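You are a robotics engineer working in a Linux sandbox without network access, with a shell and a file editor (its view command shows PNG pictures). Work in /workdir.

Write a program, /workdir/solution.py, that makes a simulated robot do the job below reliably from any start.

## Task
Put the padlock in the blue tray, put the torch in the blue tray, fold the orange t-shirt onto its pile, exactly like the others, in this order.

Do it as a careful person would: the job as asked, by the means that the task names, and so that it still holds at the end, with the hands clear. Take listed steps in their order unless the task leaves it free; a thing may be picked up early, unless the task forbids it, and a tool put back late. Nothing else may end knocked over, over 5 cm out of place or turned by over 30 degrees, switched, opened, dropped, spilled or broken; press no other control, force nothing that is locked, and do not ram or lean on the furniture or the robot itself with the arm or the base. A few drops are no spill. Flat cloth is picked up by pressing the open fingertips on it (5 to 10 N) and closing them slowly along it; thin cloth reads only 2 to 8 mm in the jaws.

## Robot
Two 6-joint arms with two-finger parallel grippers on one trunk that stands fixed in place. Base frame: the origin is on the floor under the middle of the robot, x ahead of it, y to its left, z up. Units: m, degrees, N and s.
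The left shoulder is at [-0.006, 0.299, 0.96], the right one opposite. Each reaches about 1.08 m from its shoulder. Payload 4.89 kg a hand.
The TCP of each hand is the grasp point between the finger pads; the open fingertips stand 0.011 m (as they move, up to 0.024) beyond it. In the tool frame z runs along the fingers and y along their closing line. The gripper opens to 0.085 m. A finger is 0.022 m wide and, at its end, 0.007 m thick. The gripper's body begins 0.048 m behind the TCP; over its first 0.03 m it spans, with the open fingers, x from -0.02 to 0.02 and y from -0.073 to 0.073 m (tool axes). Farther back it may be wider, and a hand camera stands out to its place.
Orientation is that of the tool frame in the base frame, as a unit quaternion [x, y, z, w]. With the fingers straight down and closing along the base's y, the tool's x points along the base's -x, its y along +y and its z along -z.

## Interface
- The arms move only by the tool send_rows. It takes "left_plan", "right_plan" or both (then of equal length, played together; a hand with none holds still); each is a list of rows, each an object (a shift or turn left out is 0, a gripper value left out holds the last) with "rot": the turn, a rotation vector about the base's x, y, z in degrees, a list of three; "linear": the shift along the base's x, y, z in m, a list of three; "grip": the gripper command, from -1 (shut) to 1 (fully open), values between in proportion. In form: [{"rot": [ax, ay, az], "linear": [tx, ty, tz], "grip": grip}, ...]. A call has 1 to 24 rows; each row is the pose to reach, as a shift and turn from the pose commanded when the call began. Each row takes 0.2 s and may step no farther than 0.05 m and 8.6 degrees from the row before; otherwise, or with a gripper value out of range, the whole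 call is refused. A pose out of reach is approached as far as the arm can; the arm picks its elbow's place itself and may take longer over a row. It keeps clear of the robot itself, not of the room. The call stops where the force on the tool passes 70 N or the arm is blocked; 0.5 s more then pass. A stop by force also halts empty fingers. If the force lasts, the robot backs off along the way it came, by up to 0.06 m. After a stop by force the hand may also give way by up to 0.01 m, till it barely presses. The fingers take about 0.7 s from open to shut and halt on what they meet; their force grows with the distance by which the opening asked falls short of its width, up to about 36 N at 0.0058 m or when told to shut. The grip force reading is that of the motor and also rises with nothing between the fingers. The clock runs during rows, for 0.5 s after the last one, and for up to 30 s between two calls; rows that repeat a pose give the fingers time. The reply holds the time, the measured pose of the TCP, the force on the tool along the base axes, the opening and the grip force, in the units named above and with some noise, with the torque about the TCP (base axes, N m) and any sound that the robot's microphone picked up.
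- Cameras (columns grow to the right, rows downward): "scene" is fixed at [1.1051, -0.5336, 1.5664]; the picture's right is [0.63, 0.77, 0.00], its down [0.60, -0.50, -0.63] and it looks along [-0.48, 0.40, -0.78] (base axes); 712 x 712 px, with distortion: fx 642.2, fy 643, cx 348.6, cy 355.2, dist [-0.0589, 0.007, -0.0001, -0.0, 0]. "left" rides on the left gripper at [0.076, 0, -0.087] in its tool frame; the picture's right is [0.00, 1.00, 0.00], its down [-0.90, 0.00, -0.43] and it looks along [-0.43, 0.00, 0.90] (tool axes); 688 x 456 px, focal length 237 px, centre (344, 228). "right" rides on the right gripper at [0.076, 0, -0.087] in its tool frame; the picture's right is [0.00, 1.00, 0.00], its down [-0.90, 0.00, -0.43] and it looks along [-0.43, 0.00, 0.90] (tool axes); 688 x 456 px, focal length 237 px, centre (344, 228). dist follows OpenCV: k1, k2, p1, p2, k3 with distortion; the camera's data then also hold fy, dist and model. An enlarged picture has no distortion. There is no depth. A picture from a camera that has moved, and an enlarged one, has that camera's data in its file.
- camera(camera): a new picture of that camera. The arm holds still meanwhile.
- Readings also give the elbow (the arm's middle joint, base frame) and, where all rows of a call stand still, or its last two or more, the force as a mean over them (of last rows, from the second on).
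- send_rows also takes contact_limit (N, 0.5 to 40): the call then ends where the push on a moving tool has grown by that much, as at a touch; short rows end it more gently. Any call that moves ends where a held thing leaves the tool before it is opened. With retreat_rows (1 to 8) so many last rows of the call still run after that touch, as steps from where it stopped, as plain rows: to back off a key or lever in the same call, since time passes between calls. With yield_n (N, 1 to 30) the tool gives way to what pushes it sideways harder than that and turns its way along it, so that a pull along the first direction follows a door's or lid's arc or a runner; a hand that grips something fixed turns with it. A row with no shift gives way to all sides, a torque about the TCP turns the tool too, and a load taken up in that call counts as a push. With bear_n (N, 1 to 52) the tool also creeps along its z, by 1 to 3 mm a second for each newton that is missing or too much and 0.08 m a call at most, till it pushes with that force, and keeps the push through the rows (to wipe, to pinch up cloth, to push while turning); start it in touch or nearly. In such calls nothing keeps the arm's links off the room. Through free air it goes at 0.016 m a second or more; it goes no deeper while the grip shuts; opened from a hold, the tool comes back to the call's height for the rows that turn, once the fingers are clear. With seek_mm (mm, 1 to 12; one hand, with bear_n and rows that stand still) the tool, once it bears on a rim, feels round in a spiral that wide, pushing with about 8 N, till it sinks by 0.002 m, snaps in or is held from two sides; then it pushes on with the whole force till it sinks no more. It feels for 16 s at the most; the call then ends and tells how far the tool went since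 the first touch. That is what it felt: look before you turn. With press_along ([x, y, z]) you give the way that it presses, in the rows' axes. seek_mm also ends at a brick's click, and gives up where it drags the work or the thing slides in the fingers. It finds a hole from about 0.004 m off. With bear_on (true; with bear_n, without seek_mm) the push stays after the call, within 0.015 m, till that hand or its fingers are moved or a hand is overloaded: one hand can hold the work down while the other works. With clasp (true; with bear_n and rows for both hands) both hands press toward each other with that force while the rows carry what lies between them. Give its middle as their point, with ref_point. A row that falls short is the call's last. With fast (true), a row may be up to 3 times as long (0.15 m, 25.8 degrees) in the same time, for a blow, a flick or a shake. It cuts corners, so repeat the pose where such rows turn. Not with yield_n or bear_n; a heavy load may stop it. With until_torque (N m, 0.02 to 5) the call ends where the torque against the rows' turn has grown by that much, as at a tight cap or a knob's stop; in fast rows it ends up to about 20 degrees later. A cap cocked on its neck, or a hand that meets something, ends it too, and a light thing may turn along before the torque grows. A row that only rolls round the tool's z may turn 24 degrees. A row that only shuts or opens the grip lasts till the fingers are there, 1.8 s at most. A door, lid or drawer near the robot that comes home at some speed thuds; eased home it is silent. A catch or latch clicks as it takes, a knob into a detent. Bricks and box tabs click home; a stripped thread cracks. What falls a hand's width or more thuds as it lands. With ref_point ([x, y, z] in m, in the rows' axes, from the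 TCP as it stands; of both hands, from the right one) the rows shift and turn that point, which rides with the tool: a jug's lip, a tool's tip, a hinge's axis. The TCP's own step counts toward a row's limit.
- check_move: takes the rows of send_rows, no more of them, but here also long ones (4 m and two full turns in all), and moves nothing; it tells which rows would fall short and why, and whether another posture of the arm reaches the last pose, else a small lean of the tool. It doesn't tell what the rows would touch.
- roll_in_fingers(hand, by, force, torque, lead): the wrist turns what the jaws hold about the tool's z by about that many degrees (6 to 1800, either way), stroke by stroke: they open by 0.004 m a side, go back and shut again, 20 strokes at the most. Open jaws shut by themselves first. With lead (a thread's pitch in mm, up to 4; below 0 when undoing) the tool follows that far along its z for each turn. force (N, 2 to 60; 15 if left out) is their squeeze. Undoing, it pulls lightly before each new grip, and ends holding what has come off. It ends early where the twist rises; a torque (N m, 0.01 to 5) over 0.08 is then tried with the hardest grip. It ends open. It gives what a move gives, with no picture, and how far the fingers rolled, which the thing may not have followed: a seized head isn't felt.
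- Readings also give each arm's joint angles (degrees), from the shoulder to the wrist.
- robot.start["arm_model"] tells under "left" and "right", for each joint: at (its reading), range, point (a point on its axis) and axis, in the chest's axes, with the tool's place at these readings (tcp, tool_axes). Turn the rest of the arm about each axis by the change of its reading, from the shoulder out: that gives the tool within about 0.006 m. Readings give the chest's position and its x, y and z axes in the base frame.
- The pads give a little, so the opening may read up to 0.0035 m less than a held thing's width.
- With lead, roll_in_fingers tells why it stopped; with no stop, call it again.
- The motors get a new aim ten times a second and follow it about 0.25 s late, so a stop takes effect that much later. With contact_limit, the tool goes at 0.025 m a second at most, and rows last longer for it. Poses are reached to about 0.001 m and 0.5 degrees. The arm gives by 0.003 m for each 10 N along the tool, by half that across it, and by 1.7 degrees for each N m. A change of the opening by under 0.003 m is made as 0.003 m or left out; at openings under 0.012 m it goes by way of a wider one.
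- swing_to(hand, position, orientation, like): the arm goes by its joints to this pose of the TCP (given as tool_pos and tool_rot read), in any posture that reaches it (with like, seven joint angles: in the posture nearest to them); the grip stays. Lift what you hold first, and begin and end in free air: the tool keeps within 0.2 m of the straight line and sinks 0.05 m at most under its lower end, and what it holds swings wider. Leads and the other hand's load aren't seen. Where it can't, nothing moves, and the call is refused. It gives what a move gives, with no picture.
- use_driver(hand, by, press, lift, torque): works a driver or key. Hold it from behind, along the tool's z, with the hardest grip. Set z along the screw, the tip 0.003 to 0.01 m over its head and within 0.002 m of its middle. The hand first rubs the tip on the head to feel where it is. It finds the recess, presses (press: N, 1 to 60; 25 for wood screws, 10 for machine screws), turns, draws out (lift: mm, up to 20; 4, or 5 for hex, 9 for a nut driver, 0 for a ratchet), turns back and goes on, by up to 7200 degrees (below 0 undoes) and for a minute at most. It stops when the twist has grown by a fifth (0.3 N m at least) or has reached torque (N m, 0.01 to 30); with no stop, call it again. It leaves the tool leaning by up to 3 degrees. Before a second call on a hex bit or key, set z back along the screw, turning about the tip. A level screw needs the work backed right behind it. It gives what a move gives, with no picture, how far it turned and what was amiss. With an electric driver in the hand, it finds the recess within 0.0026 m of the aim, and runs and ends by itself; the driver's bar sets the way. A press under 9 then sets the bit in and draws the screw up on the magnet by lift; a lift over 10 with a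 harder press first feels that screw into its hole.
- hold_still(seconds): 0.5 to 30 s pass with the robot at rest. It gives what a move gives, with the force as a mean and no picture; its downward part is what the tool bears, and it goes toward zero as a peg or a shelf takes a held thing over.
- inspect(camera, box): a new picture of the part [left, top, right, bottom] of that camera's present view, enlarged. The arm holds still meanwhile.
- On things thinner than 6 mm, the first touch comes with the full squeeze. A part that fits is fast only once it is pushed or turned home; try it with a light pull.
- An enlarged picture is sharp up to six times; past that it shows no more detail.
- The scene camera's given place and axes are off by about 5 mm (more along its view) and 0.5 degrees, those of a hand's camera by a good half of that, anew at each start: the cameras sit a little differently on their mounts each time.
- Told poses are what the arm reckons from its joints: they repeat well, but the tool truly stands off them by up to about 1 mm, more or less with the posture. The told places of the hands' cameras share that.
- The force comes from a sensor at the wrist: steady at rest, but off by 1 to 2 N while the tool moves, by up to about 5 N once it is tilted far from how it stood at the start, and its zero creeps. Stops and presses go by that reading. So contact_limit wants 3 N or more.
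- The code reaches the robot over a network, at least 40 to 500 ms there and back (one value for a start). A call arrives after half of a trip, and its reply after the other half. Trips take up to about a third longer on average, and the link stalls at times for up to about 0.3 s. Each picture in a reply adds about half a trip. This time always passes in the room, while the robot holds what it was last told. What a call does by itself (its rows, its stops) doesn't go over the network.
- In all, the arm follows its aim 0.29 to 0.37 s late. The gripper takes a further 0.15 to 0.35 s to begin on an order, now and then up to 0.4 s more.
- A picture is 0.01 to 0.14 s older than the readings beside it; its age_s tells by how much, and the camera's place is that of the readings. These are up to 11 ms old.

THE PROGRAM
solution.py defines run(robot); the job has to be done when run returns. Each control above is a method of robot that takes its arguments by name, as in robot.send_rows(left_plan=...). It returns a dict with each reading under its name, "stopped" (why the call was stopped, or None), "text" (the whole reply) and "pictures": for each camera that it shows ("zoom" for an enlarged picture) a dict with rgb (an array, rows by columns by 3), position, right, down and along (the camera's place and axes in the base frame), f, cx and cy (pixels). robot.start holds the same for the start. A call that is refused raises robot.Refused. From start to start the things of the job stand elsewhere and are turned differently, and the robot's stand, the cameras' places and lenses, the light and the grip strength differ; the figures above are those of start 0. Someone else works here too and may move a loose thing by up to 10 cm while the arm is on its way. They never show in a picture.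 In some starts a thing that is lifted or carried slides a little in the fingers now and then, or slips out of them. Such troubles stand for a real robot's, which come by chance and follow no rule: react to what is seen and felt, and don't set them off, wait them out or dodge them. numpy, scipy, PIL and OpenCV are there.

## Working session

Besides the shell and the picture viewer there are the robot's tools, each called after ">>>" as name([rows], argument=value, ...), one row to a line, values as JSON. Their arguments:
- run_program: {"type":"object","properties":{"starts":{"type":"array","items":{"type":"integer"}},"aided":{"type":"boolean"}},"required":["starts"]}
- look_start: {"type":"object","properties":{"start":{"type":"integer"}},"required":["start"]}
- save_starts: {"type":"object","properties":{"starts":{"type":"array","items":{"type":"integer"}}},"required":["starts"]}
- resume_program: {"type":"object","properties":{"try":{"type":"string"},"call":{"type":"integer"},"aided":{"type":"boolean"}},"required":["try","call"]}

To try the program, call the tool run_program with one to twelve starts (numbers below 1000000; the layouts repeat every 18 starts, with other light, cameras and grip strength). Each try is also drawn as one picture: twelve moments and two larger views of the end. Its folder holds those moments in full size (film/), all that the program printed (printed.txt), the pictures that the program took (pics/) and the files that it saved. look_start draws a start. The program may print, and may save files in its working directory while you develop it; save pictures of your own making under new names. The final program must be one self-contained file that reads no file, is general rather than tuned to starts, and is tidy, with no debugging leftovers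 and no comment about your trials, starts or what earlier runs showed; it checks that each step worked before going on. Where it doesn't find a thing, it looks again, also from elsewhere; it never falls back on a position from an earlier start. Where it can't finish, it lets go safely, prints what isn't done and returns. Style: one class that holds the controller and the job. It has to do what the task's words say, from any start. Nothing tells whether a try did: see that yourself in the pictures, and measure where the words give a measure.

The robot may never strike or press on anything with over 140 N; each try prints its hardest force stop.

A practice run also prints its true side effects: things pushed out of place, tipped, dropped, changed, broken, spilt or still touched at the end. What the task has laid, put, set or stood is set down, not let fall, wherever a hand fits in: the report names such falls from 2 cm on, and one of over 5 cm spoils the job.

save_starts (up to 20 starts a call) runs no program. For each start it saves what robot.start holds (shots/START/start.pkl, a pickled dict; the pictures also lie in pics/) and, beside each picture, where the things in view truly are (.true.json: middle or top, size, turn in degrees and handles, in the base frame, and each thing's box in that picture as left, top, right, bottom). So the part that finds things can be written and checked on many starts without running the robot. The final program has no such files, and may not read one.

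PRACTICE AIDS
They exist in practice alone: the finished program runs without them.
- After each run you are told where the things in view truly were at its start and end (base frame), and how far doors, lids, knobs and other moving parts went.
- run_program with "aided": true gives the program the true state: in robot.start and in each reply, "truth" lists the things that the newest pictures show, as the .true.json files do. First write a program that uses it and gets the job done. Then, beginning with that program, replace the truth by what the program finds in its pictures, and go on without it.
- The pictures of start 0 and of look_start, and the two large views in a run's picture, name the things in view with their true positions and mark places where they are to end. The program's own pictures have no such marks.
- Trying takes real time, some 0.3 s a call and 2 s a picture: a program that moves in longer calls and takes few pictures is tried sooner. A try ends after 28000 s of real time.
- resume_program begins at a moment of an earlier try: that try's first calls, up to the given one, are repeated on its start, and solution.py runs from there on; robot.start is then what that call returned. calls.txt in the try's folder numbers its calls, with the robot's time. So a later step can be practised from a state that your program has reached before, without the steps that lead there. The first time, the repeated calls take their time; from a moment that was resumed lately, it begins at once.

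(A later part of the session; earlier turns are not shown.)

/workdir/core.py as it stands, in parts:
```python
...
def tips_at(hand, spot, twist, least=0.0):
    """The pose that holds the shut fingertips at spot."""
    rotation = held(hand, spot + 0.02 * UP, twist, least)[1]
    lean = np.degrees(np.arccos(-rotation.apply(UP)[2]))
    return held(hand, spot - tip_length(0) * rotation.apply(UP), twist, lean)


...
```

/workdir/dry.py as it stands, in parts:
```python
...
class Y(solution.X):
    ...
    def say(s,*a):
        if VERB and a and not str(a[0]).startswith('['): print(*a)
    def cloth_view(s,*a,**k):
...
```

```bash
cd /workdir && sed -i 's/lean = np.degrees(np.arccos(-rotation.apply(UP)\[2\]))/lean = np.degrees(np.arccos(min(1, -rotation.apply(UP)[2])))/' core.py && sed -i "s/startswith('\[')/startswith(('[',' '))/" dry.py && for v in B3 A2 P3; do python3 dry.py $v; done
```

```text
0 e 0.60 c -0.26 t 139 cpu 0.5 2 {('half', 'clear'): (np.float64(0.015), [0.65, 0.09, 0.83], [0.86, 0.1, 0.84])}
1 e 0.50 c 0.02 t 138 cpu 0.4 15 {('half', 'clear'): (np.float64(0.017), [0.77, 0.35, 0.81], [0.55, 0.36, 0.81])}
10 e 0.45 c 0.05 t 139 cpu 0.5 17 {('half', 'clear'): (np.float64(0.015), [0.72, 0.42, 0.88], [0.5, 0.36, 0.88])}
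13 e 0.45 c -0.11 t 139 cpu 0.5 5 {('half', 'clear'): (np.float64(0.015), [0.5, -0.22, 0.96], [0.71, -0.23, 0.96])}
14 e 0.60 c 0.14 t 139 cpu 0.5 4 {('half', 'clear'): (np.float64(0.008), [0.86, 0.31, 0.94], [0.65, 0.31, 0.95])}
15 e 0.60 c 0.00 t 138 cpu 0.5 4 {('take_heap', 'right'): ([0.9, -0.1, 0.92], [13.0, 74.0, 3.0, 77.0, 90.0, 13.0]), ('half', 'clear'): (np.float64(-0.001), [0.86, 0.29, 0.94], [0.65, 0.29, 0.95])}
16 e 0.60 c 0.15 t 139 cpu 0.5 3 {('half', 'clear'): (np.float64(0.018), [0.86, 0.32, 0.94], [0.65, 0.32, 0.95])}
2 e 0.50 c -0.06 t 138 cpu 0.5 4 {('half', 'clear'): (np.float64(0.013), [0.55, -0.22, 0.95], [0.76, -0.23, 0.95])}
4 e 0.55 c -0.11 t 139 cpu 0.5 2 {('half', 'clear'): (np.float64(0.014), [0.6, -0.23, 0.96], [0.81, -0.23, 0.96])}
6 e 0.55 c -0.11 t 140 cpu 0.5 3 {('half', 'clear'): (np.float64(0.014), [0.6, -0.22, 0.96], [0.81, -0.23, 0.96])}
9 e 0.55 c 0.14 t 138 cpu 0.5 9 {('half', 'clear'): (np.float64(0.005), [0.81, 0.34, 0.94], [0.6, 0.34, 0.95]), ('look_down', 'clear'): (np.float64(0.018), [0.81, -0.16, 0.79], [0.6, -0.16, 0.79])}
8 e 0.45 c -0.11 t 139 cpu 0.5 5 {('half', 'clear'): (np.float64(0.015), [0.5, -0.22, 0.96], [0.71, -0.23, 0.96])}
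SB a place is out of reach ['cloth', 'half', 'pinch_pose']
17 e 0.55 c 0.23 t 108 cpu 0.4 0 {}
12 e 0.45 c 0.06 t 139 cpu 0.5 17 {('half', 'clear'): (np.float64(0.012), [0.72, 0.42, 0.88], [0.5, 0.37, 0.88])}
SB a place is out of reach ['cloth', 'half', 'pinch_pose']
0 e 0.60 c -0.26 t 96 cpu 0.4 0 {}
1 e 0.50 c 0.02 t 131 cpu 0.4 9 {('half', 'clear'): (np.float64(0.018), [0.76, 0.2, 0.94], [0.55, 0.2, 0.94]), ('look_down', 'clear'): (np.float64(0.017), [0.77, 0.32, 0.79], [0.55, 0.32, 0.79])}
10 e 0.45 c 0.05 t 131 cpu 0.4 5 {('half', 'clear'): (np.float64(0.012), [0.71, 0.24, 0.94], [0.5, 0.23, 0.94])}
13 e 0.45 c -0.11 t 130 cpu 0.4 18 {('half', 'clear'): (np.float64(0.008), [0.51, -0.38, 0.89], [0.72, -0.43, 0.88])}
14 e 0.60 c 0.14 t 131 cpu 0.4 3 {('half', 'clear'): (np.float64(0.017), [0.86, 0.19, 0.97], [0.65, 0.19, 0.96])}
15 e 0.60 c 0.00 t 130 cpu 0.4 3 {('take_heap', 'right'): ([0.9, -0.1, 0.92], [13.0, 74.0, 3.0, 77.0, 90.0, 13.0]), ('half', 'clear'): (np.float64(0.013), [0.86, 0.22, 0.96], [0.65, 0.21, 0.95])}
16 e 0.60 c 0.15 t 131 cpu 0.4 3 {('half', 'clear'): (np.float64(0.016), [0.86, 0.2, 0.97], [0.65, 0.2, 0.96])}
2 e 0.50 c -0.06 t 130 cpu 0.4 16 {('half', 'clear'): (np.float64(0.015), [0.55, -0.36, 0.81], [0.77, -0.36, 0.81])}
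4 e 0.55 c -0.11 t 130 cpu 0.4 5 {('half', 'clear'): (np.float64(0.015), [0.6, -0.32, 0.91], [0.81, -0.32, 0.9])}
6 e 0.55 c -0.11 t 131 cpu 0.4 5 {('half', 'clear'): (np.float64(0.016), [0.6, -0.32, 0.91], [0.81, -0.32, 0.9])}
9 e 0.55 c 0.14 t 130 cpu 0.4 3 {('half', 'clear'): (np.float64(0.015), [0.81, 0.22, 0.97], [0.6, 0.21, 0.96])}
8 e 0.45 c -0.11 t 131 cpu 0.4 18 {('half', 'clear'): (np.float64(0.008), [0.51, -0.38, 0.89], [0.72, -0.43, 0.88])}
17 e 0.55 c 0.23 t 130 cpu 0.4 5 {('half', 'clear'): (np.float64(0.02), [0.81, 0.19, 0.99], [0.6, 0.19, 0.98]), ('transfer', 'right'): ([0.71, 0.21, 0.91], None)}
12 e 0.45 c 0.06 t 131 cpu 0.4 5 {('half', 'clear'): (np.float64(0.011), [0.71, 0.24, 0.94], [0.5, 0.23, 0.94])}
0 e 0.60 c -0.26 t 126 cpu 0.4 37 {('peel', 'clear'): (np.float64(0.006), [0.62, -0.22, 0.88], [0.74, -0.28, 0.88]), ('look_down', 'clear'): (np.float64(-0.031), [0.62, 0.02, 0.78], [0.73, 0.01, 0.78])}
1 e 0.50 c 0.02 t 126 cpu 0.4 6 {('peel', 'clear'): (np.float64(0.02), [0.78, 0.25, 0.8], [0.55, 0.24, 0.8]), ('look_down', 'clear'): (np.float64(0.013), [0.78, 0.29, 0.78], [0.55, 0.28, 0.78]), ('transfer', 'right'): ([0.68, 0.27, 0.91], None)}
10 e 0.45 c 0.05 t 126 cpu 0.4 6 {('peel', 'clear'): (np.float64(0.016), [0.73, 0.27, 0.8], [0.51, 0.26, 0.8]), ('look_down', 'clear'): (np.float64(0.008), [0.73, 0.31, 0.78], [0.51, 0.3, 0.78]), ('transfer', 'right'): ([0.62, 0.29, 0.91], None)}
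13 e 0.45 c -0.11 t 126 cpu 0.4 1 {('peel', 'clear'): (np.float64(0.02), [0.5, -0.24, 1.15], [0.73, -0.25, 1.15])}
14 e 0.60 c 0.14 t 128 cpu 0.4 35 {('peel', 'clear'): (np.float64(-0.044), [0.78, 0.15, 0.81], [0.62, 0.15, 0.81]), ('look_down', 'clear'): (np.float64(-0.011), [0.77, 0.41, 0.78], [0.62, 0.4, 0.78])}
15 e 0.60 c 0.00 t 125 cpu 0.4 27 {('take_heap', 'right'): ([0.9, -0.1, 0.92], [13.0, 74.0, 3.0, 77.0, 90.0, 13.0]), ('peel', 'clear'): (np.float64(-0.01), [0.62, 0.0, 0.81], [0.8, 0.0, 0.81]), ('look_down', 'clear'): (np.float64(0.007), [0.61, 0.27, 0.88], [0.78, 0.24, 0.87]), ('transfer', 'right'): ([0.73, 0.25, 0.91], None)}
16 e 0.60 c 0.15 t 127 cpu 0.5 35 {('peel', 'clear'): (np.float64(-0.047), [0.77, 0.16, 0.81], [0.62, 0.16, 0.81]), ('look_down', 'clear'): (np.float64(-0.001), [0.76, 0.42, 0.78], [0.62, 0.41, 0.78])}
2 e 0.50 c -0.06 t 126 cpu 0.4 0 {}
4 e 0.55 c -0.11 t 126 cpu 0.5 15 {('peel', 'clear'): (np.float64(0.017), [0.57, -0.1, 0.81], [0.78, -0.1, 0.81])}
6 e 0.55 c -0.11 t 127 cpu 0.5 15 {('peel', 'clear'): (np.float64(0.017), [0.57, -0.1, 0.81], [0.78, -0.1, 0.81])}
9 e 0.55 c 0.14 t 126 cpu 0.5 21 {('peel', 'clear'): (np.float64(0.007), [0.78, 0.15, 0.81], [0.57, 0.15, 0.81]), ('look_down', 'clear'): (np.float64(-0.011), [0.77, 0.41, 0.78], [0.57, 0.4, 0.78])}
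8 e 0.45 c -0.11 t 126 cpu 0.5 1 {('peel', 'clear'): (np.float64(0.02), [0.5, -0.24, 1.15], [0.73, -0.25, 1.15])}
SB a place is out of reach ['cloth', 'peel', 'transfer', 'pinch_pose']
17 e 0.55 c 0.23 t 108 cpu 0.4 31 {('peel', 'clear'): (np.float64(-0.023), [0.75, 0.24, 0.81], [0.57, 0.24, 0.81])}
12 e 0.45 c 0.06 t 126 cpu 0.4 6 {('peel', 'clear'): (np.float64(0.013), [0.73, 0.29, 0.8], [0.51, 0.28, 0.8]), ('look_down', 'clear'): (np.float64(0.005), [0.73, 0.33, 0.78], [0.51, 0.32, 0.78]), ('transfer', 'right'): ([0.63, 0.31, 0.91], None)}
```

```bash
cd /workdir; ls; wc -l core.py solution.py dev.py; cat solution.py; cat dev.py
```

```text
__pycache__
core.py
core_007.py
dev.py
dry.py
exp007.py
fake.py
fin.py
geo.py
lib.py
m.py
mont.py
mont2.py
pics
runs
shots
solution.py
start0
t1.py
t2.py
top.py
tv.py
view
  932 core.py
  108 solution.py
   36 dev.py
 1076 total
import sys; sys.path.insert(0,'/workdir')
from dev import *
VAR={}
class X(Dev,Job):
    def rigid(x):
        pics=x.survey(); x.pile=find_pile(pics['right'],(0.4,-1.25),(1.25,0.2),0.005); left=pics['left']; pics=list(pics.values())
        for name,end in (('padlock',1),('torch',-1)):
            for k in range(5):
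                try: x.put_in_tray(name,end,pics if k==0 else ()); break
                except Setback as e: x.say('SETBACK',e)
        x.end=find_left_end(left,x.edge,x.tray)
    def read(x,v):
        n=find_neck(v,-90); n['c']=collar_contrast(v['pictures']['right'],n,.745); x.say('NECK',n); return n
    def fold_line(x,v,n,expected):
        o=v['shirt']['outline']; F,N=extreme(o,(1,1)),extreme(o,(-1,1)); L=gap(F,N)
        d=expected-.0975+((L-expected)/2 if N[0]>x.edge+.02 else 0); x.say('HEM',F,N,L,d)
        hem=nearest_on(o,F+unit(N-F)*min(d,L-.03)); sh=nearest_on(o,placed(n,-.007,-.1375))
        u=unit(hem-sh); return hem-.018*u,sh+.018*u
    def cloth(x):
        var=VAR.get(x.no,'B3'); e=x.edge
        x.take_heap('right'); x.take_lowest('right',.52); x.take_lowest('left',.72)
        for k in range(3):
            if k or var[1]=='3': x.take_lowest('right',.76)
            if x.take_hem(): break
            x.say('NOHEM')
        else: return
        x.take_side(); v=x.look_down(); expected=.455; front=None
        for k in range(4):
            n=x.read(v); o=v['shirt']['outline']
            if n['misfit']>.0046:
                x.say('NONECK'); a,b=extreme(o,(-1,1)),extreme(o,(-1,-1)); a=a+.022*inward_at(v,a); b=b+.022*inward_at(v,b)
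                if min(a[0],b[0])<e+.03 or k>1: return
                x.lay_out(x.turn_over(a,b),e+.52); v=x.look_down(); front=None; continue
            front=n['c']>.02 if front is None else front
            x.say('FRONT',front); w=x.turn_over(*x.fold_line(v,n,expected))
            if front and var[0]=='P': x.lay_out(w,e+.58); return x.peel(w)
            x.lay_out(w,e+.45); v=x.look_down(); expected=.37
            if front: break
            front=True
        else: return
        x.side_fold(v); v=x.look_down(); v,far=x.shift(v)
        x.half(v,far,var[0]=='B')
    def side_fold(x,v):
        n=x.read(v); o=v['shirt']['outline']; f=far_edge(o)
        un=in_frame(f,n['middle'])[1] if n['misfit']<.0046 else .1375
        W=np.clip(2*un,.265,.287); x.say('UN',un,W)
        top=in_frame(f,extreme(o,(1,-1)))[0]
        sl=nearest_on(o,placed(f,top+.06,max(min(un+.27,in_frame(f,np.array([x.edge+.04,x.centre-.25]))[1]),W+.06))); sl=sl+.018*inward_at(v,sl,.04)
        N=extreme(o,(-1,1)); hm=placed(dict(f,middle=N),-.018,-.03)
        spots=dict(left=hm,right=sl); goals={}
        x.pinch(**{h:pinch_pose(h,p,f['yaw']-90,.045,90*SIDE[h]) for h,p in spots.items()})
        for h,p in spots.items():
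            a,b=in_frame(f,p); goals[h]=at(placed(f,a,2*W-b+.03),TABLE+.015); x.say('FLAP',h,b-W)
        x.carry_over(goals)
    def strip(x,v):
        o=v['shirt']['outline']; f=far_edge(o); a=in_frame(f,o)[:,0]; st=np.linspace(a.min()+.06,a.max()-.03,9)
        w=side_of(o,f,1,st); x.say('STRIP',f,'len',np.ptp(a).round(3),'near',w.round(3),'far',side_of(o,f,-1,st).round(3))
        return dict(middle=placed(f,(a.min()+a.max())/2,np.median(w)/2),yaw=f['yaw'],length=np.ptp(a),width=np.median(w))
    def shift(x,v):
        s=x.strip(v); o=v['shirt']['outline']
        def excess(m,far):
            return max(gap(m+(.11 if h==far else -.11,.325*side if side>0 else -.295),shoulder(h))-1.02 for h in HANDS for side in (1,-1))
        far=min(HANDS,key=lambda h:excess(s['middle'],h))
        if excess(s['middle'],far)<0: return v,far
        opts=[(np.array([x.edge+.16,y]),h) for y in np.arange(x.low+.35,x.high-.36,.01) for h in HANDS]
        m,far=min(opts,key=lambda q:10*max(0,excess(*q))+abs(q[0][1]-s['middle'][1])); x.say('SHIFT',m-s['middle'],far,excess(m,far))
        t=dict(middle=m,yaw=90.); at_={'left':.27,'right':-.25}; off={h:side_of(o,s,1,[a])[0]-.012 for h,a in at_.items()}
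        x.pinch(**{h:pinch_pose(h,placed(s,a,off[h]),s['yaw']-90,.045,90*SIDE[h],TABLE+.002) for h,a in at_.items()})
        x.haul(HANDS,.05,rest=1,**{h:[(x.position(h)+.015*UP,),tips_at(h,at(placed(t,a,off[h]),TABLE+.012),x.twist(h)+90-s['yaw'])] for h,a in at_.items()})
        return x.look_down(m[1]),far
    def half(x,v,far,hem):
        s=x.strip(v); o=v['shirt']['outline']; sg=1 if hem else -1; grasps={}; goals={}
        for h in HANDS:
            side=-1 if h==far else 1
            c=extreme(o,sg*toward(s['yaw'])+side*toward(s['yaw']+90)); p=placed(dict(s,middle=c),-.02*sg,-.028*side)
            grasps[h]=pinch_pose(h,p,s['yaw']+90,.045,-90*SIDE[h],TABLE+.002)
            a,b=in_frame(s,p); goals[h]=at(placed(s,-a+sg*(.035 if hem else 0),b),TABLE+.025)
        x.travel(**{h:held(h,g[0]+.12*UP+[0,.03*SIDE[h],0],attitude(h,*g)[2],20) for h,g in grasps.items()})
        x.pinch(**grasps); x.carry_over(goals,least=20)
        x.transfer(x.look_down(s['middle'][1]),s['yaw']+(0 if hem else 180),s['yaw'])
    def peel(x,w):
        r=x.position('left')[0]
        x.haul_pair(x.pair(r-.1,.85,w),x.pair(r-.4,.83,w),x.pair(r-.53,.79,w),x.pair(r-.54,.78,w),step=.06,rest=1)
        v=x.look_down(); s=x.strip(v); x.read(v); o=v['shirt']['outline']; far='left' if x.centre>0 else 'right'
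        a=-s['length']/2+.355; sp={h:placed(s,a,side_of(o,s,side,[a])[0]-.022*side) for h,side in ((far,-1),(OTHER[far],1))}
        g={h:pinch_pose(h,p,s['yaw'],.045,0,TABLE+.002) for h,p in sp.items()}
        x.travel(**{h:held(h,q[0]+.12*UP+[0,.03*SIDE[h],0],attitude(h,*q)[2],20) for h,q in g.items()})
        x.pinch(**g); d=toward(s['yaw'])
        x.haul(HANDS,.06,rest=1,**{h:[tips_at(h,at(p,TABLE+z)+t*d,x.twist(h),20) for t,z in ((0,.05),(-.1,.3),(-.15,.39),(-.12,.33),(.1,.12),(.22,.04),(.26,.02))] for h,p in sp.items()})
        x.transfer(x.look_down(),s['yaw'],s['yaw']+180)
    def transfer(x,v,edge_heading,facing):
        o=v['shirt']['outline']; b=rectangle(o); x.say('PACKET',b)
        f=dict(middle=b['middle'],yaw=edge_heading+wrap(b['yaw']-edge_heading,90)); facing+=f['yaw']-edge_heading
        ext=side_of(o,dict(f,yaw=f['yaw']-90),1,[0])[0]; spot=placed(f,ext-.012)
        turn=wrap(x.pile['yaw']-facing); h='right'
        g=pinch_pose(h,spot,f['yaw'],.055,-turn/2,TABLE+.002)
        x.travel(left=x.park('left'),right=(g[0]+.15*UP,g[1],.055)); x.pinch(.055,right=g)
        tw=x.twist(h); d=toward(f['yaw']); p=x.pile; top=TABLE+PILE_HEIGHT
        way=[tips_at(h,at(spot,TABLE+z)-t*d,tw) for t,z in ((0,.05),(.1,.22),(.25,.34),(.3,.43))]
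        way+=[tips_at(h,at(placed(p,.17),top+.39),tw+turn,20)]
        x.haul([h],.06,rest=2,right=way); x.picture('scene')
        x.haul([h],.05,rest=1,right=[tips_at(h,at(placed(p,t),top+z),tw+turn,l) for t,z,l in ((.17,.33,20),(.1,.26,25),(-.05,.11,30),(-.13,.04,35),(-.165,.018,35))])
        x.travel(right=x.letting_go(h)+[x.viewpoint(h,p['middle'],.45)],rest=1); x.picture(h)
def run(robot):
    x=X(robot); x.rigid(); x.make_room(); x.say('yc',x.centre,'edge',x.edge,x.low,x.high)
    try: x.cloth()
    except Setback as e: x.say('SETBACK',e); print(e); x.picture('scene')
    except Exception: x.say(traceback.format_exc()); print(traceback.format_exc())
import sys, os, re, time, traceback, pickle
from core import *
import core
class Dev:
    """mixin: logging to log.txt, truth"""
    def __init__(s, robot):
        s.t0=time.time(); s.f=open('log.txt','w'); s.truth={}; s.npic=0
        m=re.search(r'start(\d+)',os.getcwd()); s.no=int(m.group(1)) if m else -1
        s.note(robot.start)
        for name in ('camera','inspect'):
            pass
        super().__init__(robot)
    def say(s,*a): print(*a,file=s.f,flush=True)
    def note(s,o):
        for t in o.get('truth') or []: s.truth[t['name']]=t
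    def where(s):
        return '<'.join([f.name for f in traceback.extract_stack()[:-2] if f.name not in('send','play','move','travel','run','<module>','grip','picture') and ('core' in f.filename or 'solution' in f.filename)][::-1][:3])
    def send(s,**plan):
        r=super().send(**plan); o=s.now; s.note(o)
        hs=[h for h in HANDS if h+'_plan' in plan]
        s.say(f"[{time.time()-s.t0:5.0f}] t={o['time_s']} {s.where()} n={len(plan[hs[0]+'_plan'])}"+''.join(f" | {h[0]} {np.round(s.position(h),3).tolist()} F{np.round(s.force(h),1).tolist()} w{s.opening(h)*1000:.1f}" for h in hs))
        extra=[l for l in o['text'].split('\n') if not re.match(r'(time_s|left_|right_|chest|(left|right) joints allow|stops so far)',l)]
        if extra: s.say('     !!',extra)
        return r
    def picture(s,c):
        cam=s.robot.camera
        class R:
            def camera(_,camera):
                o=cam(camera=camera); s.note(o); return o
        rb=s.robot; s.robot=R()
        try: p=super().picture(c)
        finally: s.robot=rb
        t=s.truth.get('orange t-shirt'); s.npic+=1
        last=sorted(f for f in os.listdir('pics') if f.endswith('.png'))[-1]
        s.say('   pic',last,s.where(),*([t.get('own_corners'),t.get('neck'),t.get('lies_open')] if t else []))
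        return p
```

```bash
cd /workdir; sed -n 1,520p core.py
```

```text
"""Puts the padlock and the torch in the blue tray, then folds the orange t-shirt onto its pile."""
import cv2
import numpy as np
from scipy import ndimage
from scipy.spatial.transform import Rotation as Rot

HANDS = ("left", "right")
SIDE = {"left": 1, "right": -1}
OTHER = {"left": "right", "right": "left"}
UP = np.array([0.0, 0.0, 1.0])
TABLE = 0.74
OPEN = 0.085
JOINT_LOW = np.array([-165, -90, 8, -60, 14, -170])
JOINT_HIGH = np.array([165, 107, 155, 268, 160, 170])
FINGER_OUTLINE = np.array([(0, 456), (95, 340), (165, 322), (208, 283), (238, 257), (272, 257), (272, 298),
                           (247, 347), (258, 400), (285, 377), (344, 377), (344, 456)])
THINGS = {"padlock": dict(height=0.019, width=0.042, length=0.038, overhang=0.015),
          "torch": dict(height=0.028, width=0.042, length=0.062, overhang=0.0)}
TRAY_RIM, TRAY_FLOOR = 0.035, 0.004
CARRY = 0.046
PILE_LENGTH, PILE_WIDTH, PILE_HEIGHT = 0.35, 0.275, 0.03
SHIRT_LENGTH, SHIRT_WIDTH = 0.70, 0.47
HALF_NECK = np.array([(0, 0), (0.001, 0.02), (0.006, 0.042), (0.014, 0.06), (0.024, 0.075), (0.009, 0.089), (-0.016, 0.16)])


class Setback(Exception):
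    """A step did not work out; the caller looks again and starts over."""


# ---------------------------------------------------------------- geometry

def unit(v):
    v = np.asarray(v, float)
    return v / (np.linalg.norm(v) + 1e-12)


def at(p, z):
    return np.array([p[0], p[1], z], float)


def heading(v):
    return np.degrees(np.arctan2(v[1], v[0]))


def toward(angle):
    return np.array([np.cos(np.radians(angle)), np.sin(np.radians(angle)), 0.0])


def wrap(angle, period=360):
    return (angle + period / 2) % period - period / 2


def gap(a, b):
    return float(np.hypot(a[0] - b[0], a[1] - b[1]))


def turned(yaw=0.0, lean=0.0):
    """Fingers down, closing across the heading yaw, their tips leaning toward it."""
    return Rot.from_euler("ZY", [yaw, 180 - lean], degrees=True)


def shoulder(hand):
    return np.array([0.06, 0.42 * SIDE[hand], 0.96])


def joints(hand, position, rotation):
    """The arm's six angles for a tool pose, elbow up, or None beyond its reach."""
    side, axes = SIDE[hand], rotation.as_matrix()
    along = axes[:, 2]
    wrist = position - 0.242 * along - shoulder(hand)
    radius = np.hypot(wrist[0], wrist[1])
    if radius < 0.2:
        return None
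    swing = np.arctan2(wrist[1], wrist[0]) + side * np.arcsin(0.134 / radius)
    outward = np.array([np.cos(swing), np.sin(swing), 0.0])
    sideways = np.array([-outward[1], outward[0], 0.0])
    rise = np.arctan2(along @ outward, -along[2])
    link = outward * np.cos(rise) + UP * np.sin(rise)
    out, up = wrist @ outward - 0.1 * np.cos(rise), wrist[2] - 0.1 * np.sin(rise)
    bend = (out ** 2 + up ** 2 - 0.425 ** 2 - 0.392 ** 2) / (2 * 0.425 * 0.392)
    if abs(bend) > 1:
        return None
    elbow = np.arccos(bend)
    lift = np.arctan2(out, up) - np.arctan2(0.392 * np.sin(elbow), 0.425 + 0.392 * np.cos(elbow))
    roll = np.arctan2(side * (link @ axes[:, 1]) * -1, -link @ axes[:, 0])
    return np.degrees([-side * swing, lift, elbow, rise + lift + elbow, np.arccos(-side * along @ sideways), roll])


def reachable(hand, position, rotation, elbow=8):
    q = joints(hand, position, rotation)
    return q is not None and q[2] > elbow and bool(np.all(q > JOINT_LOW) and np.all(q < JOINT_HIGH))


def attitude(hand, position, rotation):
    """A rotation as the fingers' lean along x and y and their twist, counted within the wrist's range."""
    along = rotation.apply(UP)
    lean = np.degrees(np.arccos(np.clip(-along[2], -1, 1))) * unit(along[:2])
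    upright = Rot.from_rotvec([lean[1], -lean[0], 0], degrees=True).inv() * rotation
    outward = heading(position - shoulder(hand)) + 10 * SIDE[hand]
    return np.array([*lean, outward + wrap(heading(upright.apply([-1.0, 0, 0])) - outward)])


def from_attitude(values):
    values = np.asarray(values, float)
    x, y, twist = np.moveaxis(values, -1, 0)
    return (Rot.from_rotvec(np.stack([y, -x, 0 * x], -1), degrees=True)
            * Rot.from_euler("ZY", np.stack([twist, 0 * twist + 180], -1), degrees=True))


def held(hand, position, twist, least=0.0):
    """The nearest pose with this twist; it leans outward no more than the arm's reach calls for."""
    outward = unit((np.array(position, float) - shoulder(hand))[:2])
    leans = np.arange(least, 80, 4.0)
    rotations = from_attitude(np.column_stack([np.outer(leans, outward), np.full(len(leans), twist)]))
    for short in np.arange(0, 0.5, 0.01):
        place = position - short * at(outward, 0)
        for elbow in (32, 14):
            for index in range(len(leans)):
                if reachable(hand, place, rotations[index], elbow):
                    return place, rotations[index]
    raise Setback("a place is out of reach")


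def tips_at(hand, spot, twist, least=0.0):
    """The pose that holds the shut fingertips at spot."""
    rotation = held(hand, spot + 0.02 * UP, twist, least)[1]
    lean = np.degrees(np.arccos(min(1, -rotation.apply(UP)[2])))
    return held(hand, spot - tip_length(0) * rotation.apply(UP), twist, lean)


def span(z):
    """How far from its shoulder's axis a hand can hold cloth at this height."""
    return np.sqrt(1.045 ** 2 - (z - 0.93) ** 2)


def pinch_pose(hand, spot, closing, opening, prefer=0.0, floor=TABLE):
    """The pose with both fingertips on the floor at spot, closing as nearly as may be along that heading."""
    outward = heading(at(spot, 0) - shoulder(hand))
    for swerve in sorted(range(-90, 90, 10), key=abs):
        for yaw in sorted((closing + swerve + 90, closing + swerve - 90), key=lambda a: abs(wrap(a - prefer))):
            for lean in range(0, 45, 4):
                rotation = turned(yaw, lean * np.sign(np.cos(np.radians(yaw - outward))))
                position = tcp_for(at(spot, floor), rotation, opening)
                if (reachable(hand, position, rotation, 20) and reachable(hand, position + 0.06 * UP, rotation, 12)
                        and abs(joints(hand, position, rotation)[5]) < 150):
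                    return position, rotation
    raise Setback("a place is out of reach")


def tip_length(opening):
    """How far the fingertips stand beyond the TCP at this opening."""
    return 0.024 - 0.057 + np.sqrt(0.057 ** 2 - (opening / 2 - 0.005) ** 2)


def tcp_for(spot, rotation, opening):
    """The TCP at which the lowest edge of the fingertips is at spot."""
    along, across = rotation.apply(UP), rotation.apply([1.0, 0.0, 0.0])
    return spot - along * tip_length(opening) + 0.011 * across * np.clip(across[2] * 8, -1, 1)


# ---------------------------------------------------------------- pictures

def project(picture, points):
    rays = points - picture["position"]
    depth = rays @ picture["along"]
    ahead = np.maximum(depth, 1e-3)
    x, y = rays @ picture["right"] / ahead, rays @ picture["down"] / ahead
    if "dist" in picture:
        r2 = np.minimum(x * x + y * y, 3)
        stretch = 1 + picture["dist"][0] * r2 + picture["dist"][1] * r2 ** 2
        x, y = x * stretch, y * stretch
    column = np.where(depth > 1e-3, picture["cx"] + picture["f"] * x - 0.5, -1e4)
    return np.stack([column, picture["cy"] + picture.get("fy", picture["f"]) * y - 0.5], -1)


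def plan_view(picture, low, high, cell, z=TABLE):
    """The picture laid on the level z: rows run along x, columns along y, from the corner low."""
    x, y = np.meshgrid(np.arange(low[0], high[0], cell), np.arange(low[1], high[1], cell), indexing="ij")
    pixels = project(picture, np.stack([x, y, np.full_like(x, z)], -1)).astype(np.float32)
    clear = picture.get("clear", np.ones(picture["rgb"].shape[:2], np.uint8))
    return dict(rgb=cv2.remap(picture["rgb"], pixels, None, cv2.INTER_LINEAR),
                seen=cv2.remap(clear, pixels, None, cv2.INTER_NEAREST) > 0,
                low=np.array(low[:2], float), cell=cell, x=x, y=y)


def channels(view):
    return cv2.split(cv2.GaussianBlur(view["rgb"], (0, 0), 0.8).astype(np.float32))


def colour_mask(view, name):
    r, g, b = channels(view)
    if name == "cloth":
        mask = (r > 1.5 * g) & (r > 1.8 * b) & (r - g > 12) & (g > 0.75 * b)
    elif name == "tray":
        mask = (b > 1.5 * r) & (b > 1.2 * g) & (b - r > 14)
    elif name == "padlock":
        mask = (g > 1.4 * b) & (r > 0.95 * g) & (r < 1.55 * g) & (g - b > 16)
    else:
        plain = view["seen"] & (np.abs(r - b) < 0.25 * g)
        grey = np.percentile(g[plain], 60) if plain.any() else 0
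        mask = (g < 0.55 * grey) & (np.abs(r - b) < 8 + 0.25 * g)
    return mask & view["seen"]


def pieces(view, mask, least):
    """The mask's connected parts of at least that area, holes filled, the largest first."""
    outlines = cv2.findContours(mask.astype(np.uint8), cv2.RETR_EXTERNAL, cv2.CHAIN_APPROX_NONE)[0]
    found = []
    for outline in outlines:
        area = cv2.contourArea(outline) * view["cell"] ** 2
        if area >= least:
            filled = cv2.drawContours(np.zeros(mask.shape, np.uint8), [outline], 0, 1, -1) > 0
            found.append(dict(area=area, mask=filled, outline=view["low"] + outline[:, 0, ::-1] * view["cell"]))
    return sorted(found, key=lambda piece: -piece["area"])


def rectangle(points):
    """The least rectangle round the points: its middle, the heading of its long side, length and width."""
    middle, (first, second), angle = cv2.minAreaRect((points * 1000).astype(np.float32))
    if first < second:
        first, second, angle = second, first, angle + 90
    return dict(middle=np.array(middle) / 1000, yaw=wrap(angle, 180), length=first / 1000, width=second / 1000)


def patch(view, middle, yaw, length, width):
    """The cells of a view that lie in a rectangle."""
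    c, s = toward(yaw)[:2]
    dx, dy = view["x"] - middle[0], view["y"] - middle[1]
    return (np.abs(dx * c + dy * s) < length / 2) & (np.abs(dy * c - dx * s) < width / 2)


def grown(mask, cells):
    size = 2 * int(cells) + 1
    return cv2.dilate(mask.astype(np.uint8), cv2.getStructuringElement(cv2.MORPH_ELLIPSE, (size, size))) > 0


def shrunk(mask, cells):
    return ~grown(~mask, cells)


def find_tray(picture, low, high, cell):
    view = plan_view(picture, low, high, cell, TABLE + TRAY_RIM)
    for piece in pieces(view, shrunk(grown(colour_mask(view, "tray"), 2), 2), 0.012):
        box = rectangle(piece["outline"])
        if 0.155 < box["length"] < 0.21 and 0.115 < box["width"] < 0.17:
            return box
    return None


def refit_tray(picture, tray):
    """The tray's place from a picture that shows only a part of it, or None if it shows too little."""
    view = plan_view(picture, tray["middle"] - 0.24, tray["middle"] + 0.24, 0.002, TABLE + TRAY_RIM)
    blue = colour_mask(view, "tray")
    for piece in pieces(view, blue, 0.002):
        blue |= piece["mask"]
    votes = np.where(blue, 1, -1).astype(np.float32) * view["seen"]
    middle = np.array(votes.shape) // 2
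    best = (0.003 / 0.002 ** 2, None)
    for turn in (0, -3, 3, -6, 6, -10, 10, -15, 15, -21, 21, -28, 28):
        shape = patch(view, view["low"] + middle * 0.002, tray["yaw"] + turn, 0.17, 0.13)
        shape = shape[middle[0] - 55:middle[0] + 56, middle[1] - 55:middle[1] + 56]
        score = cv2.matchTemplate(votes, shape.astype(np.float32), cv2.TM_CCORR)
        rows, columns = np.indices(score.shape) + 55
        score -= 2 * np.hypot(rows - middle[0], columns - middle[1]) + 6 * abs(turn)
        index = np.unravel_index(np.argmax(score), score.shape)
        if score[index] > best[0]:
            best = (score[index], dict(tray, middle=view["low"] + (np.array(index) + 55) * 0.002, yaw=tray["yaw"] + turn))
    return best[1]


def find_thing(picture, name, low, high, cell):
    """The padlock's body or the torch: its middle and the heading of its length."""
    size = THINGS[name]
    view = plan_view(picture, low, high, cell, TABLE + size["height"] - 0.002)
    r, g, b = channels(view)
    mask = colour_mask(view, name)
    if name == "torch":
        mask &= ~grown(colour_mask(view, "tray"), 1)
    mask = shrunk(grown(mask, 0.003 / cell), 0.003 / cell)
    best = None
    for piece in pieces(view, mask, 0.3 * size["width"] * size["length"]):
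        box = rectangle(piece["outline"])
        box["misfit"] = (abs(box["length"] - max(size["length"], size["width"]))
                         + abs(box["width"] - min(size["length"], size["width"])))
        inside = np.all(box["middle"] > view["low"] + 0.03) and np.all(box["middle"] < np.array(high) - 0.03)
        if box["misfit"] > 0.05 or not inside or (grown(piece["mask"], 2) & ~view["seen"]).any():
            continue
        if name == "torch":
            top = patch(view, box["middle"], box["yaw"], 0.8 * box["length"], 0.7 * box["width"])
            lens = top & (np.minimum(r, b) > 2 * np.percentile(g[top], 25) + 10)
            if lens.sum() * cell ** 2 < 0.00012:
                box["misfit"] += 0.03
        if box["misfit"] < (0.05 if best is None else best["misfit"]):
            best = box
    if best is not None and name == "padlock":
        brass = grown(mask, 0.003 / cell)
        edges = np.hypot(cv2.Sobel(r, -1, 1, 0), cv2.Sobel(r, -1, 0, 1)) * ~brass
        best["yaw"] = max((best["yaw"] + turn for turn in (0, 90, 180, 270)), key=lambda yaw: np.percentile(edges[
            patch(view, best["middle"] + 0.036 * toward(yaw)[:2], yaw, 0.022, 0.034)], 60))
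    return best


def find_pile(picture, low, high, cell):
    """The folded pile: the place where a rectangle of its size covers smooth cloth and has bare table round it."""
    view = plan_view(picture, low, high, cell, TABLE + PILE_HEIGHT)
    cloth = colour_mask(view, "cloth")
    shade = np.log(channels(view)[0] + 10)
    rough = cv2.blur(np.abs(shade - cv2.blur(shade, (5, 5))) * shrunk(cloth, 3), (5, 5)) > 0.02
    inner = np.where(cloth, np.where(rough, -0.5, 1), -1).astype(np.float32) * view["seen"]
    outer = (view["seen"] & ~cloth).astype(np.float32)
    reach = int(0.27 / cell)
    inner, outer = (cv2.copyMakeBorder(votes, *[reach] * 4, cv2.BORDER_CONSTANT) for votes in (inner, outer))
    steps = np.arange(-reach, reach + 1) * cell
    stencil = dict(zip("xy", np.meshgrid(steps, steps, indexing="ij")))
    best = (0.7 * PILE_LENGTH * PILE_WIDTH / cell ** 2, None)
    for yaw in range(-90, 90, 5):
        body = patch(stencil, (0, 0), yaw, PILE_LENGTH, PILE_WIDTH)
        rim = patch(stencil, (0, 0), yaw, PILE_LENGTH + 0.06, PILE_WIDTH + 0.06) & ~body
        score = (cv2.matchTemplate(inner, body.astype(np.float32), cv2.TM_CCORR)
                 + cv2.matchTemplate(outer, rim.astype(np.float32), cv2.TM_CCORR) / 2)
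        index = np.unravel_index(np.argmax(score), score.shape)
        if score[index] > best[0]:
            best = (score[index], dict(middle=view["low"] + np.array(index) * cell, yaw=float(yaw),
                                       length=PILE_LENGTH, width=PILE_WIDTH))
    return best[1]


def corners(box):
    along, across = toward(box["yaw"])[:2] * box["length"] / 2, toward(box["yaw"] + 90)[:2] * box["width"] / 2
    return box["middle"] + np.array([along + across, along - across, -along - across, -along + across])


def find_near_edge(views):
    """The x of the table's edge on the robot's side: the nearest long straight step in brightness."""
    steps = []
    for view in views:
        grey = np.log(channels(view)[1] + 8)
        step = np.zeros_like(grey)
        step[2:-2] = np.clip(grey[4:] - grey[:-4], -0.15, 0.15)
        steps.append(np.where(shrunk(view["seen"], 3), step, 0))
    profile = np.abs(np.hstack(steps).sum(axis=1))
    xs = views[0]["x"][:, 0]
    profile[xs > 0.72] = 0
    profile = ndimage.uniform_filter1d(profile, 3)
    return float(xs[np.argmax(profile)])


def find_left_end(picture, edge, tray):
    """The y at which the table ends beyond the tray."""
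    y = tray["middle"][1]
    view = plan_view(picture, (edge + 0.03, y + 0.1), (edge + 0.45, y + 0.75), 0.0025)
    grey = np.log(channels(view)[1] + 8)
    step = np.zeros_like(grey)
    step[:, 2:-2] = np.clip(grey[:, 4:] - grey[:, :-4], -0.15, 0.15)
    profile = np.abs((step * shrunk(view["seen"], 3)).mean(axis=0))
    return float(view["y"][0, np.argmax(profile > 0.6 * profile.max())])


def trace(line, spacing):
    """Evenly spaced points along a polyline."""
    lengths = np.concatenate([[0], np.cumsum(np.linalg.norm(np.diff(line, axis=0), axis=1))])
    steps = np.arange(spacing / 2, lengths[-1], spacing)
    return np.column_stack([np.interp(steps, lengths, line[:, axis]) for axis in (0, 1)])


def lookup(view, values, points):
    cells = np.rint((points - view["low"]) / view["cell"]).astype(int)
    return values[np.clip(cells[..., 0], 0, values.shape[0] - 1), np.clip(cells[..., 1], 0, values.shape[1] - 1)]


def placed(frame, along, across=0.0):
    """The point at these offsets from a frame's origin."""
    return frame["middle"] + along * toward(frame["yaw"])[:2] + across * toward(frame["yaw"] + 90)[:2]


def extreme(outline, direction):
    return outline[np.argmax(outline @ np.asarray(direction, float)[:2])]


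def find_neck(view, expected, spread=40):
    """Where the outline fits the back neckline with its two peaks: its middle, the heading it opens to, the misfit."""
    shape = trace(np.vstack([HALF_NECK[:0:-1] * (1, -1), HALF_NECK]), 0.007)
    tangents = np.gradient(shape, axis=0)
    normals = tangents[:, ::-1] * (1, -1) / np.linalg.norm(tangents, axis=1, keepdims=True)
    probes = np.stack([shape + 0.005 * normals, shape - 0.005 * normals])
    mask = view["shirt"]["mask"]
    distance = (ndimage.distance_transform_edt(~mask) - ndimage.distance_transform_edt(mask)) * view["cell"]
    distance[~view["known"]] = np.nan

    def best_of(anchors, yaws):
        axes = np.array([[toward(yaw)[:2], toward(yaw + 90)[:2]] for yaw in yaws])
        values = lookup(view, distance, anchors[:, None, None, None] + probes @ axes[:, None])
        misses = (np.abs(values[:, :, 0] - 0.006) + np.abs(values[:, :, 1] + 0.006)) / 2
        misfit = np.nan_to_num(np.minimum(misses, 0.01), nan=0.007).mean(axis=2)
        anchor, turn = np.unravel_index(np.argmin(misfit), misfit.shape)
        return dict(middle=anchors[anchor], yaw=float(yaws[turn]), misfit=float(misfit[anchor, turn]))

    rough = best_of(view["shirt"]["outline"][::2], expected + np.arange(-spread, spread + 1, 4))
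    shifts = np.mgrid[-3:4, -3:4].reshape(2, -1).T * 0.0015
    return best_of(rough["middle"] + shifts, rough["yaw"] + np.arange(-3, 4))


def collar_contrast(picture, neck, z):
    """How clearly the deep seam of the front collar shows below the neckline."""
    angles, radii = np.meshgrid(np.radians(np.arange(-75, 75, 1.0)), np.arange(0.062, 0.112, 0.0005), indexing="ij")
    points = placed(neck, 0.009 - (radii * np.cos(angles))[..., None], (1.03 * radii * np.sin(angles))[..., None])
    pixels = project(picture, np.dstack([points, np.full(radii.shape, z)])).astype(np.float32)
    shade = np.log(cv2.remap(picture["rgb"], pixels, None, cv2.INTER_LINEAR)[..., 0] + 10.0)
    dips = ndimage.gaussian_filter(shade, (5, 9)) - ndimage.gaussian_filter(shade, (5, 2.5))
    return float(np.percentile(dips[:, 15:-15].max(axis=1), 35))


def find_corners(view, leg=0.036):
    """The outline's sharp convex corners, each with the points that follow it along either side."""
    outline = view["shirt"]["outline"]
    ring = trace(ndimage.gaussian_filter1d(np.vstack([outline, outline[:1]]), 1.5, axis=0, mode="wrap"), 0.003)
    reach = int(leg / 0.003)
    arriving, leaving = ring - np.roll(ring, reach, 0), np.roll(ring, -reach, 0) - ring
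    turn = wrap(heading(leaving.T) - heading(arriving.T))
    turn *= np.sign(turn.sum())
    sharpest = (turn == ndimage.maximum_filter1d(turn, 2 * reach, mode="wrap")) & (turn > 50)
    return [dict(tip=ring[index], turn=turn[index], sides=(np.roll(ring, -index, 0), np.roll(ring, -index - 1, 0)[::-1]))
            for index in np.flatnonzero(sharpest & lookup(view, view["known"], ring))]


def find_hem_corner(view, other):
    """The corner that a straight edge of the hem's length joins to the other corner, or None."""
    found = []
    for corner in find_corners(view):
        line = other[:2] - corner["tip"]
        for side in corner["sides"]:
            leg = side[:42] - corner["tip"]
            swerve = abs(wrap(heading(leg[-1]) - heading(line)))
            bend = np.abs(leg @ toward(heading(leg[-1]) + 90)[:2]).max()
            if 0.26 < np.linalg.norm(line) < 0.5 and 55 < corner["turn"] < 125 and swerve < 20 and bend < 0.012:
                found.append((swerve + abs(corner["turn"] - 90) / 2, len(found), corner["tip"]))
    return min(found)[2] if found else None


def inward_at(view, spot, radius=0.06):
    """The direction in which the cloth lies from a point of its outline."""
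    near = view["shirt"]["mask"] & (np.hypot(view["x"] - spot[0], view["y"] - spot[1]) < radius)
    return unit([view["x"][near].mean() - spot[0], view["y"][near].mean() - spot[1]])


def nearest_on(outline, spot):
    return outline[np.argmin(np.linalg.norm(outline - spot, axis=1))]


def in_frame(frame, points):
    return (points - frame["middle"]) @ np.array([toward(frame["yaw"])[:2], toward(frame["yaw"] + 90)[:2]]).T


def side_of(outline, frame, side, stations):
    """How far the outline reaches to this side of a frame's axis, at these stations along it."""
    along, across = in_frame(frame, outline).T
    near = np.abs(along - np.asarray(stations)[:, None]) < 0.008
    return side * np.where(near, side * across, -np.inf).max(axis=1)


def far_edge(outline):
    """The frame of the straight edge on the far side of a shirt that lies along y; it points to the left."""
    right, left = extreme(outline, (1, -1)), extreme(outline, (1, 1))
    frame = dict(middle=(left + right) / 2, yaw=heading(left - right))
    stations = np.linspace(-0.42, 0.42, 15) * gap(left, right)
    slope, offset = np.polyfit(stations, side_of(outline, frame, -1, stations), 1)
    return dict(middle=placed(frame, 0, offset), yaw=frame["yaw"] + np.degrees(slope))


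class Job:
    def __init__(self, robot):
        self.robot = robot
        self.now = robot.start
        self.edge = None
        self.tray = None
        self.pile = None

    # ------------------------------------------------------------ moving

    def position(self, hand):
        return np.array(self.now[hand + "_tool_pos"])

    def rotation(self, hand):
        return Rot.from_quat(self.now[hand + "_tool_rot"])

    def opening(self, hand):
        return self.now[hand + "_gripper_width"]

    def force(self, hand):
        return np.array(self.now.get(hand + "_mean force", self.now[hand + "_contact_force"]))

    def send(self, **plan):
        self.now = self.robot.send_rows(**plan)
        return self.now["stopped"]

    def move(self, step=0.048, rest=0, **ways):
        """Goes through waypoints (position, rotation, opening); None keeps a value. Returns why it stopped."""
        options = {key: ways.pop(key) for key in list(ways) if key not in HANDS}
        ways = {hand: way if isinstance(way, list) else [way] for hand, way in ways.items()}
        turn = 8.2
        if step > 0.05:
            options["fast"] = True
            turn = min(22.0, 200 * step)
        poses = {hand: [(self.position(hand), self.rotation(hand), None)] for hand in ways}
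        for index in range(max(map(len, ways.values()))):
            legs, count = {}, 1
            for hand, way in ways.items():
                position, rotation, opening = (*(way[index] if index < len(way) else ()), None, None, None)[:3]
                start, facing = poses[hand][-1][:2]
                position = start if position is None else np.array(position, float)
                first, last = attitude(hand, start, facing), attitude(hand, position, facing if rotation is None else rotation)
                probe = from_attitude(np.linspace(first, last, 9))
                legs[hand] = (start, position, first, last, opening)
                count = max(count, int(np.ceil(np.linalg.norm(position - start) / step)),
                            int(np.ceil(8 * np.degrees((probe[1:] * probe[:-1].inv()).magnitude().max()) / turn)))
            for hand, (start, position, first, last, opening) in legs.items():
                poses[hand] += [(start + (position - start) * share, from_attitude(first + (last - first) * share), opening)
                                for share in np.arange(1, count + 1) / count]
        return self.play({hand: way[1:] + [(*way[-1][:2], None)] * rest for hand, way in poses.items()}, options)
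```

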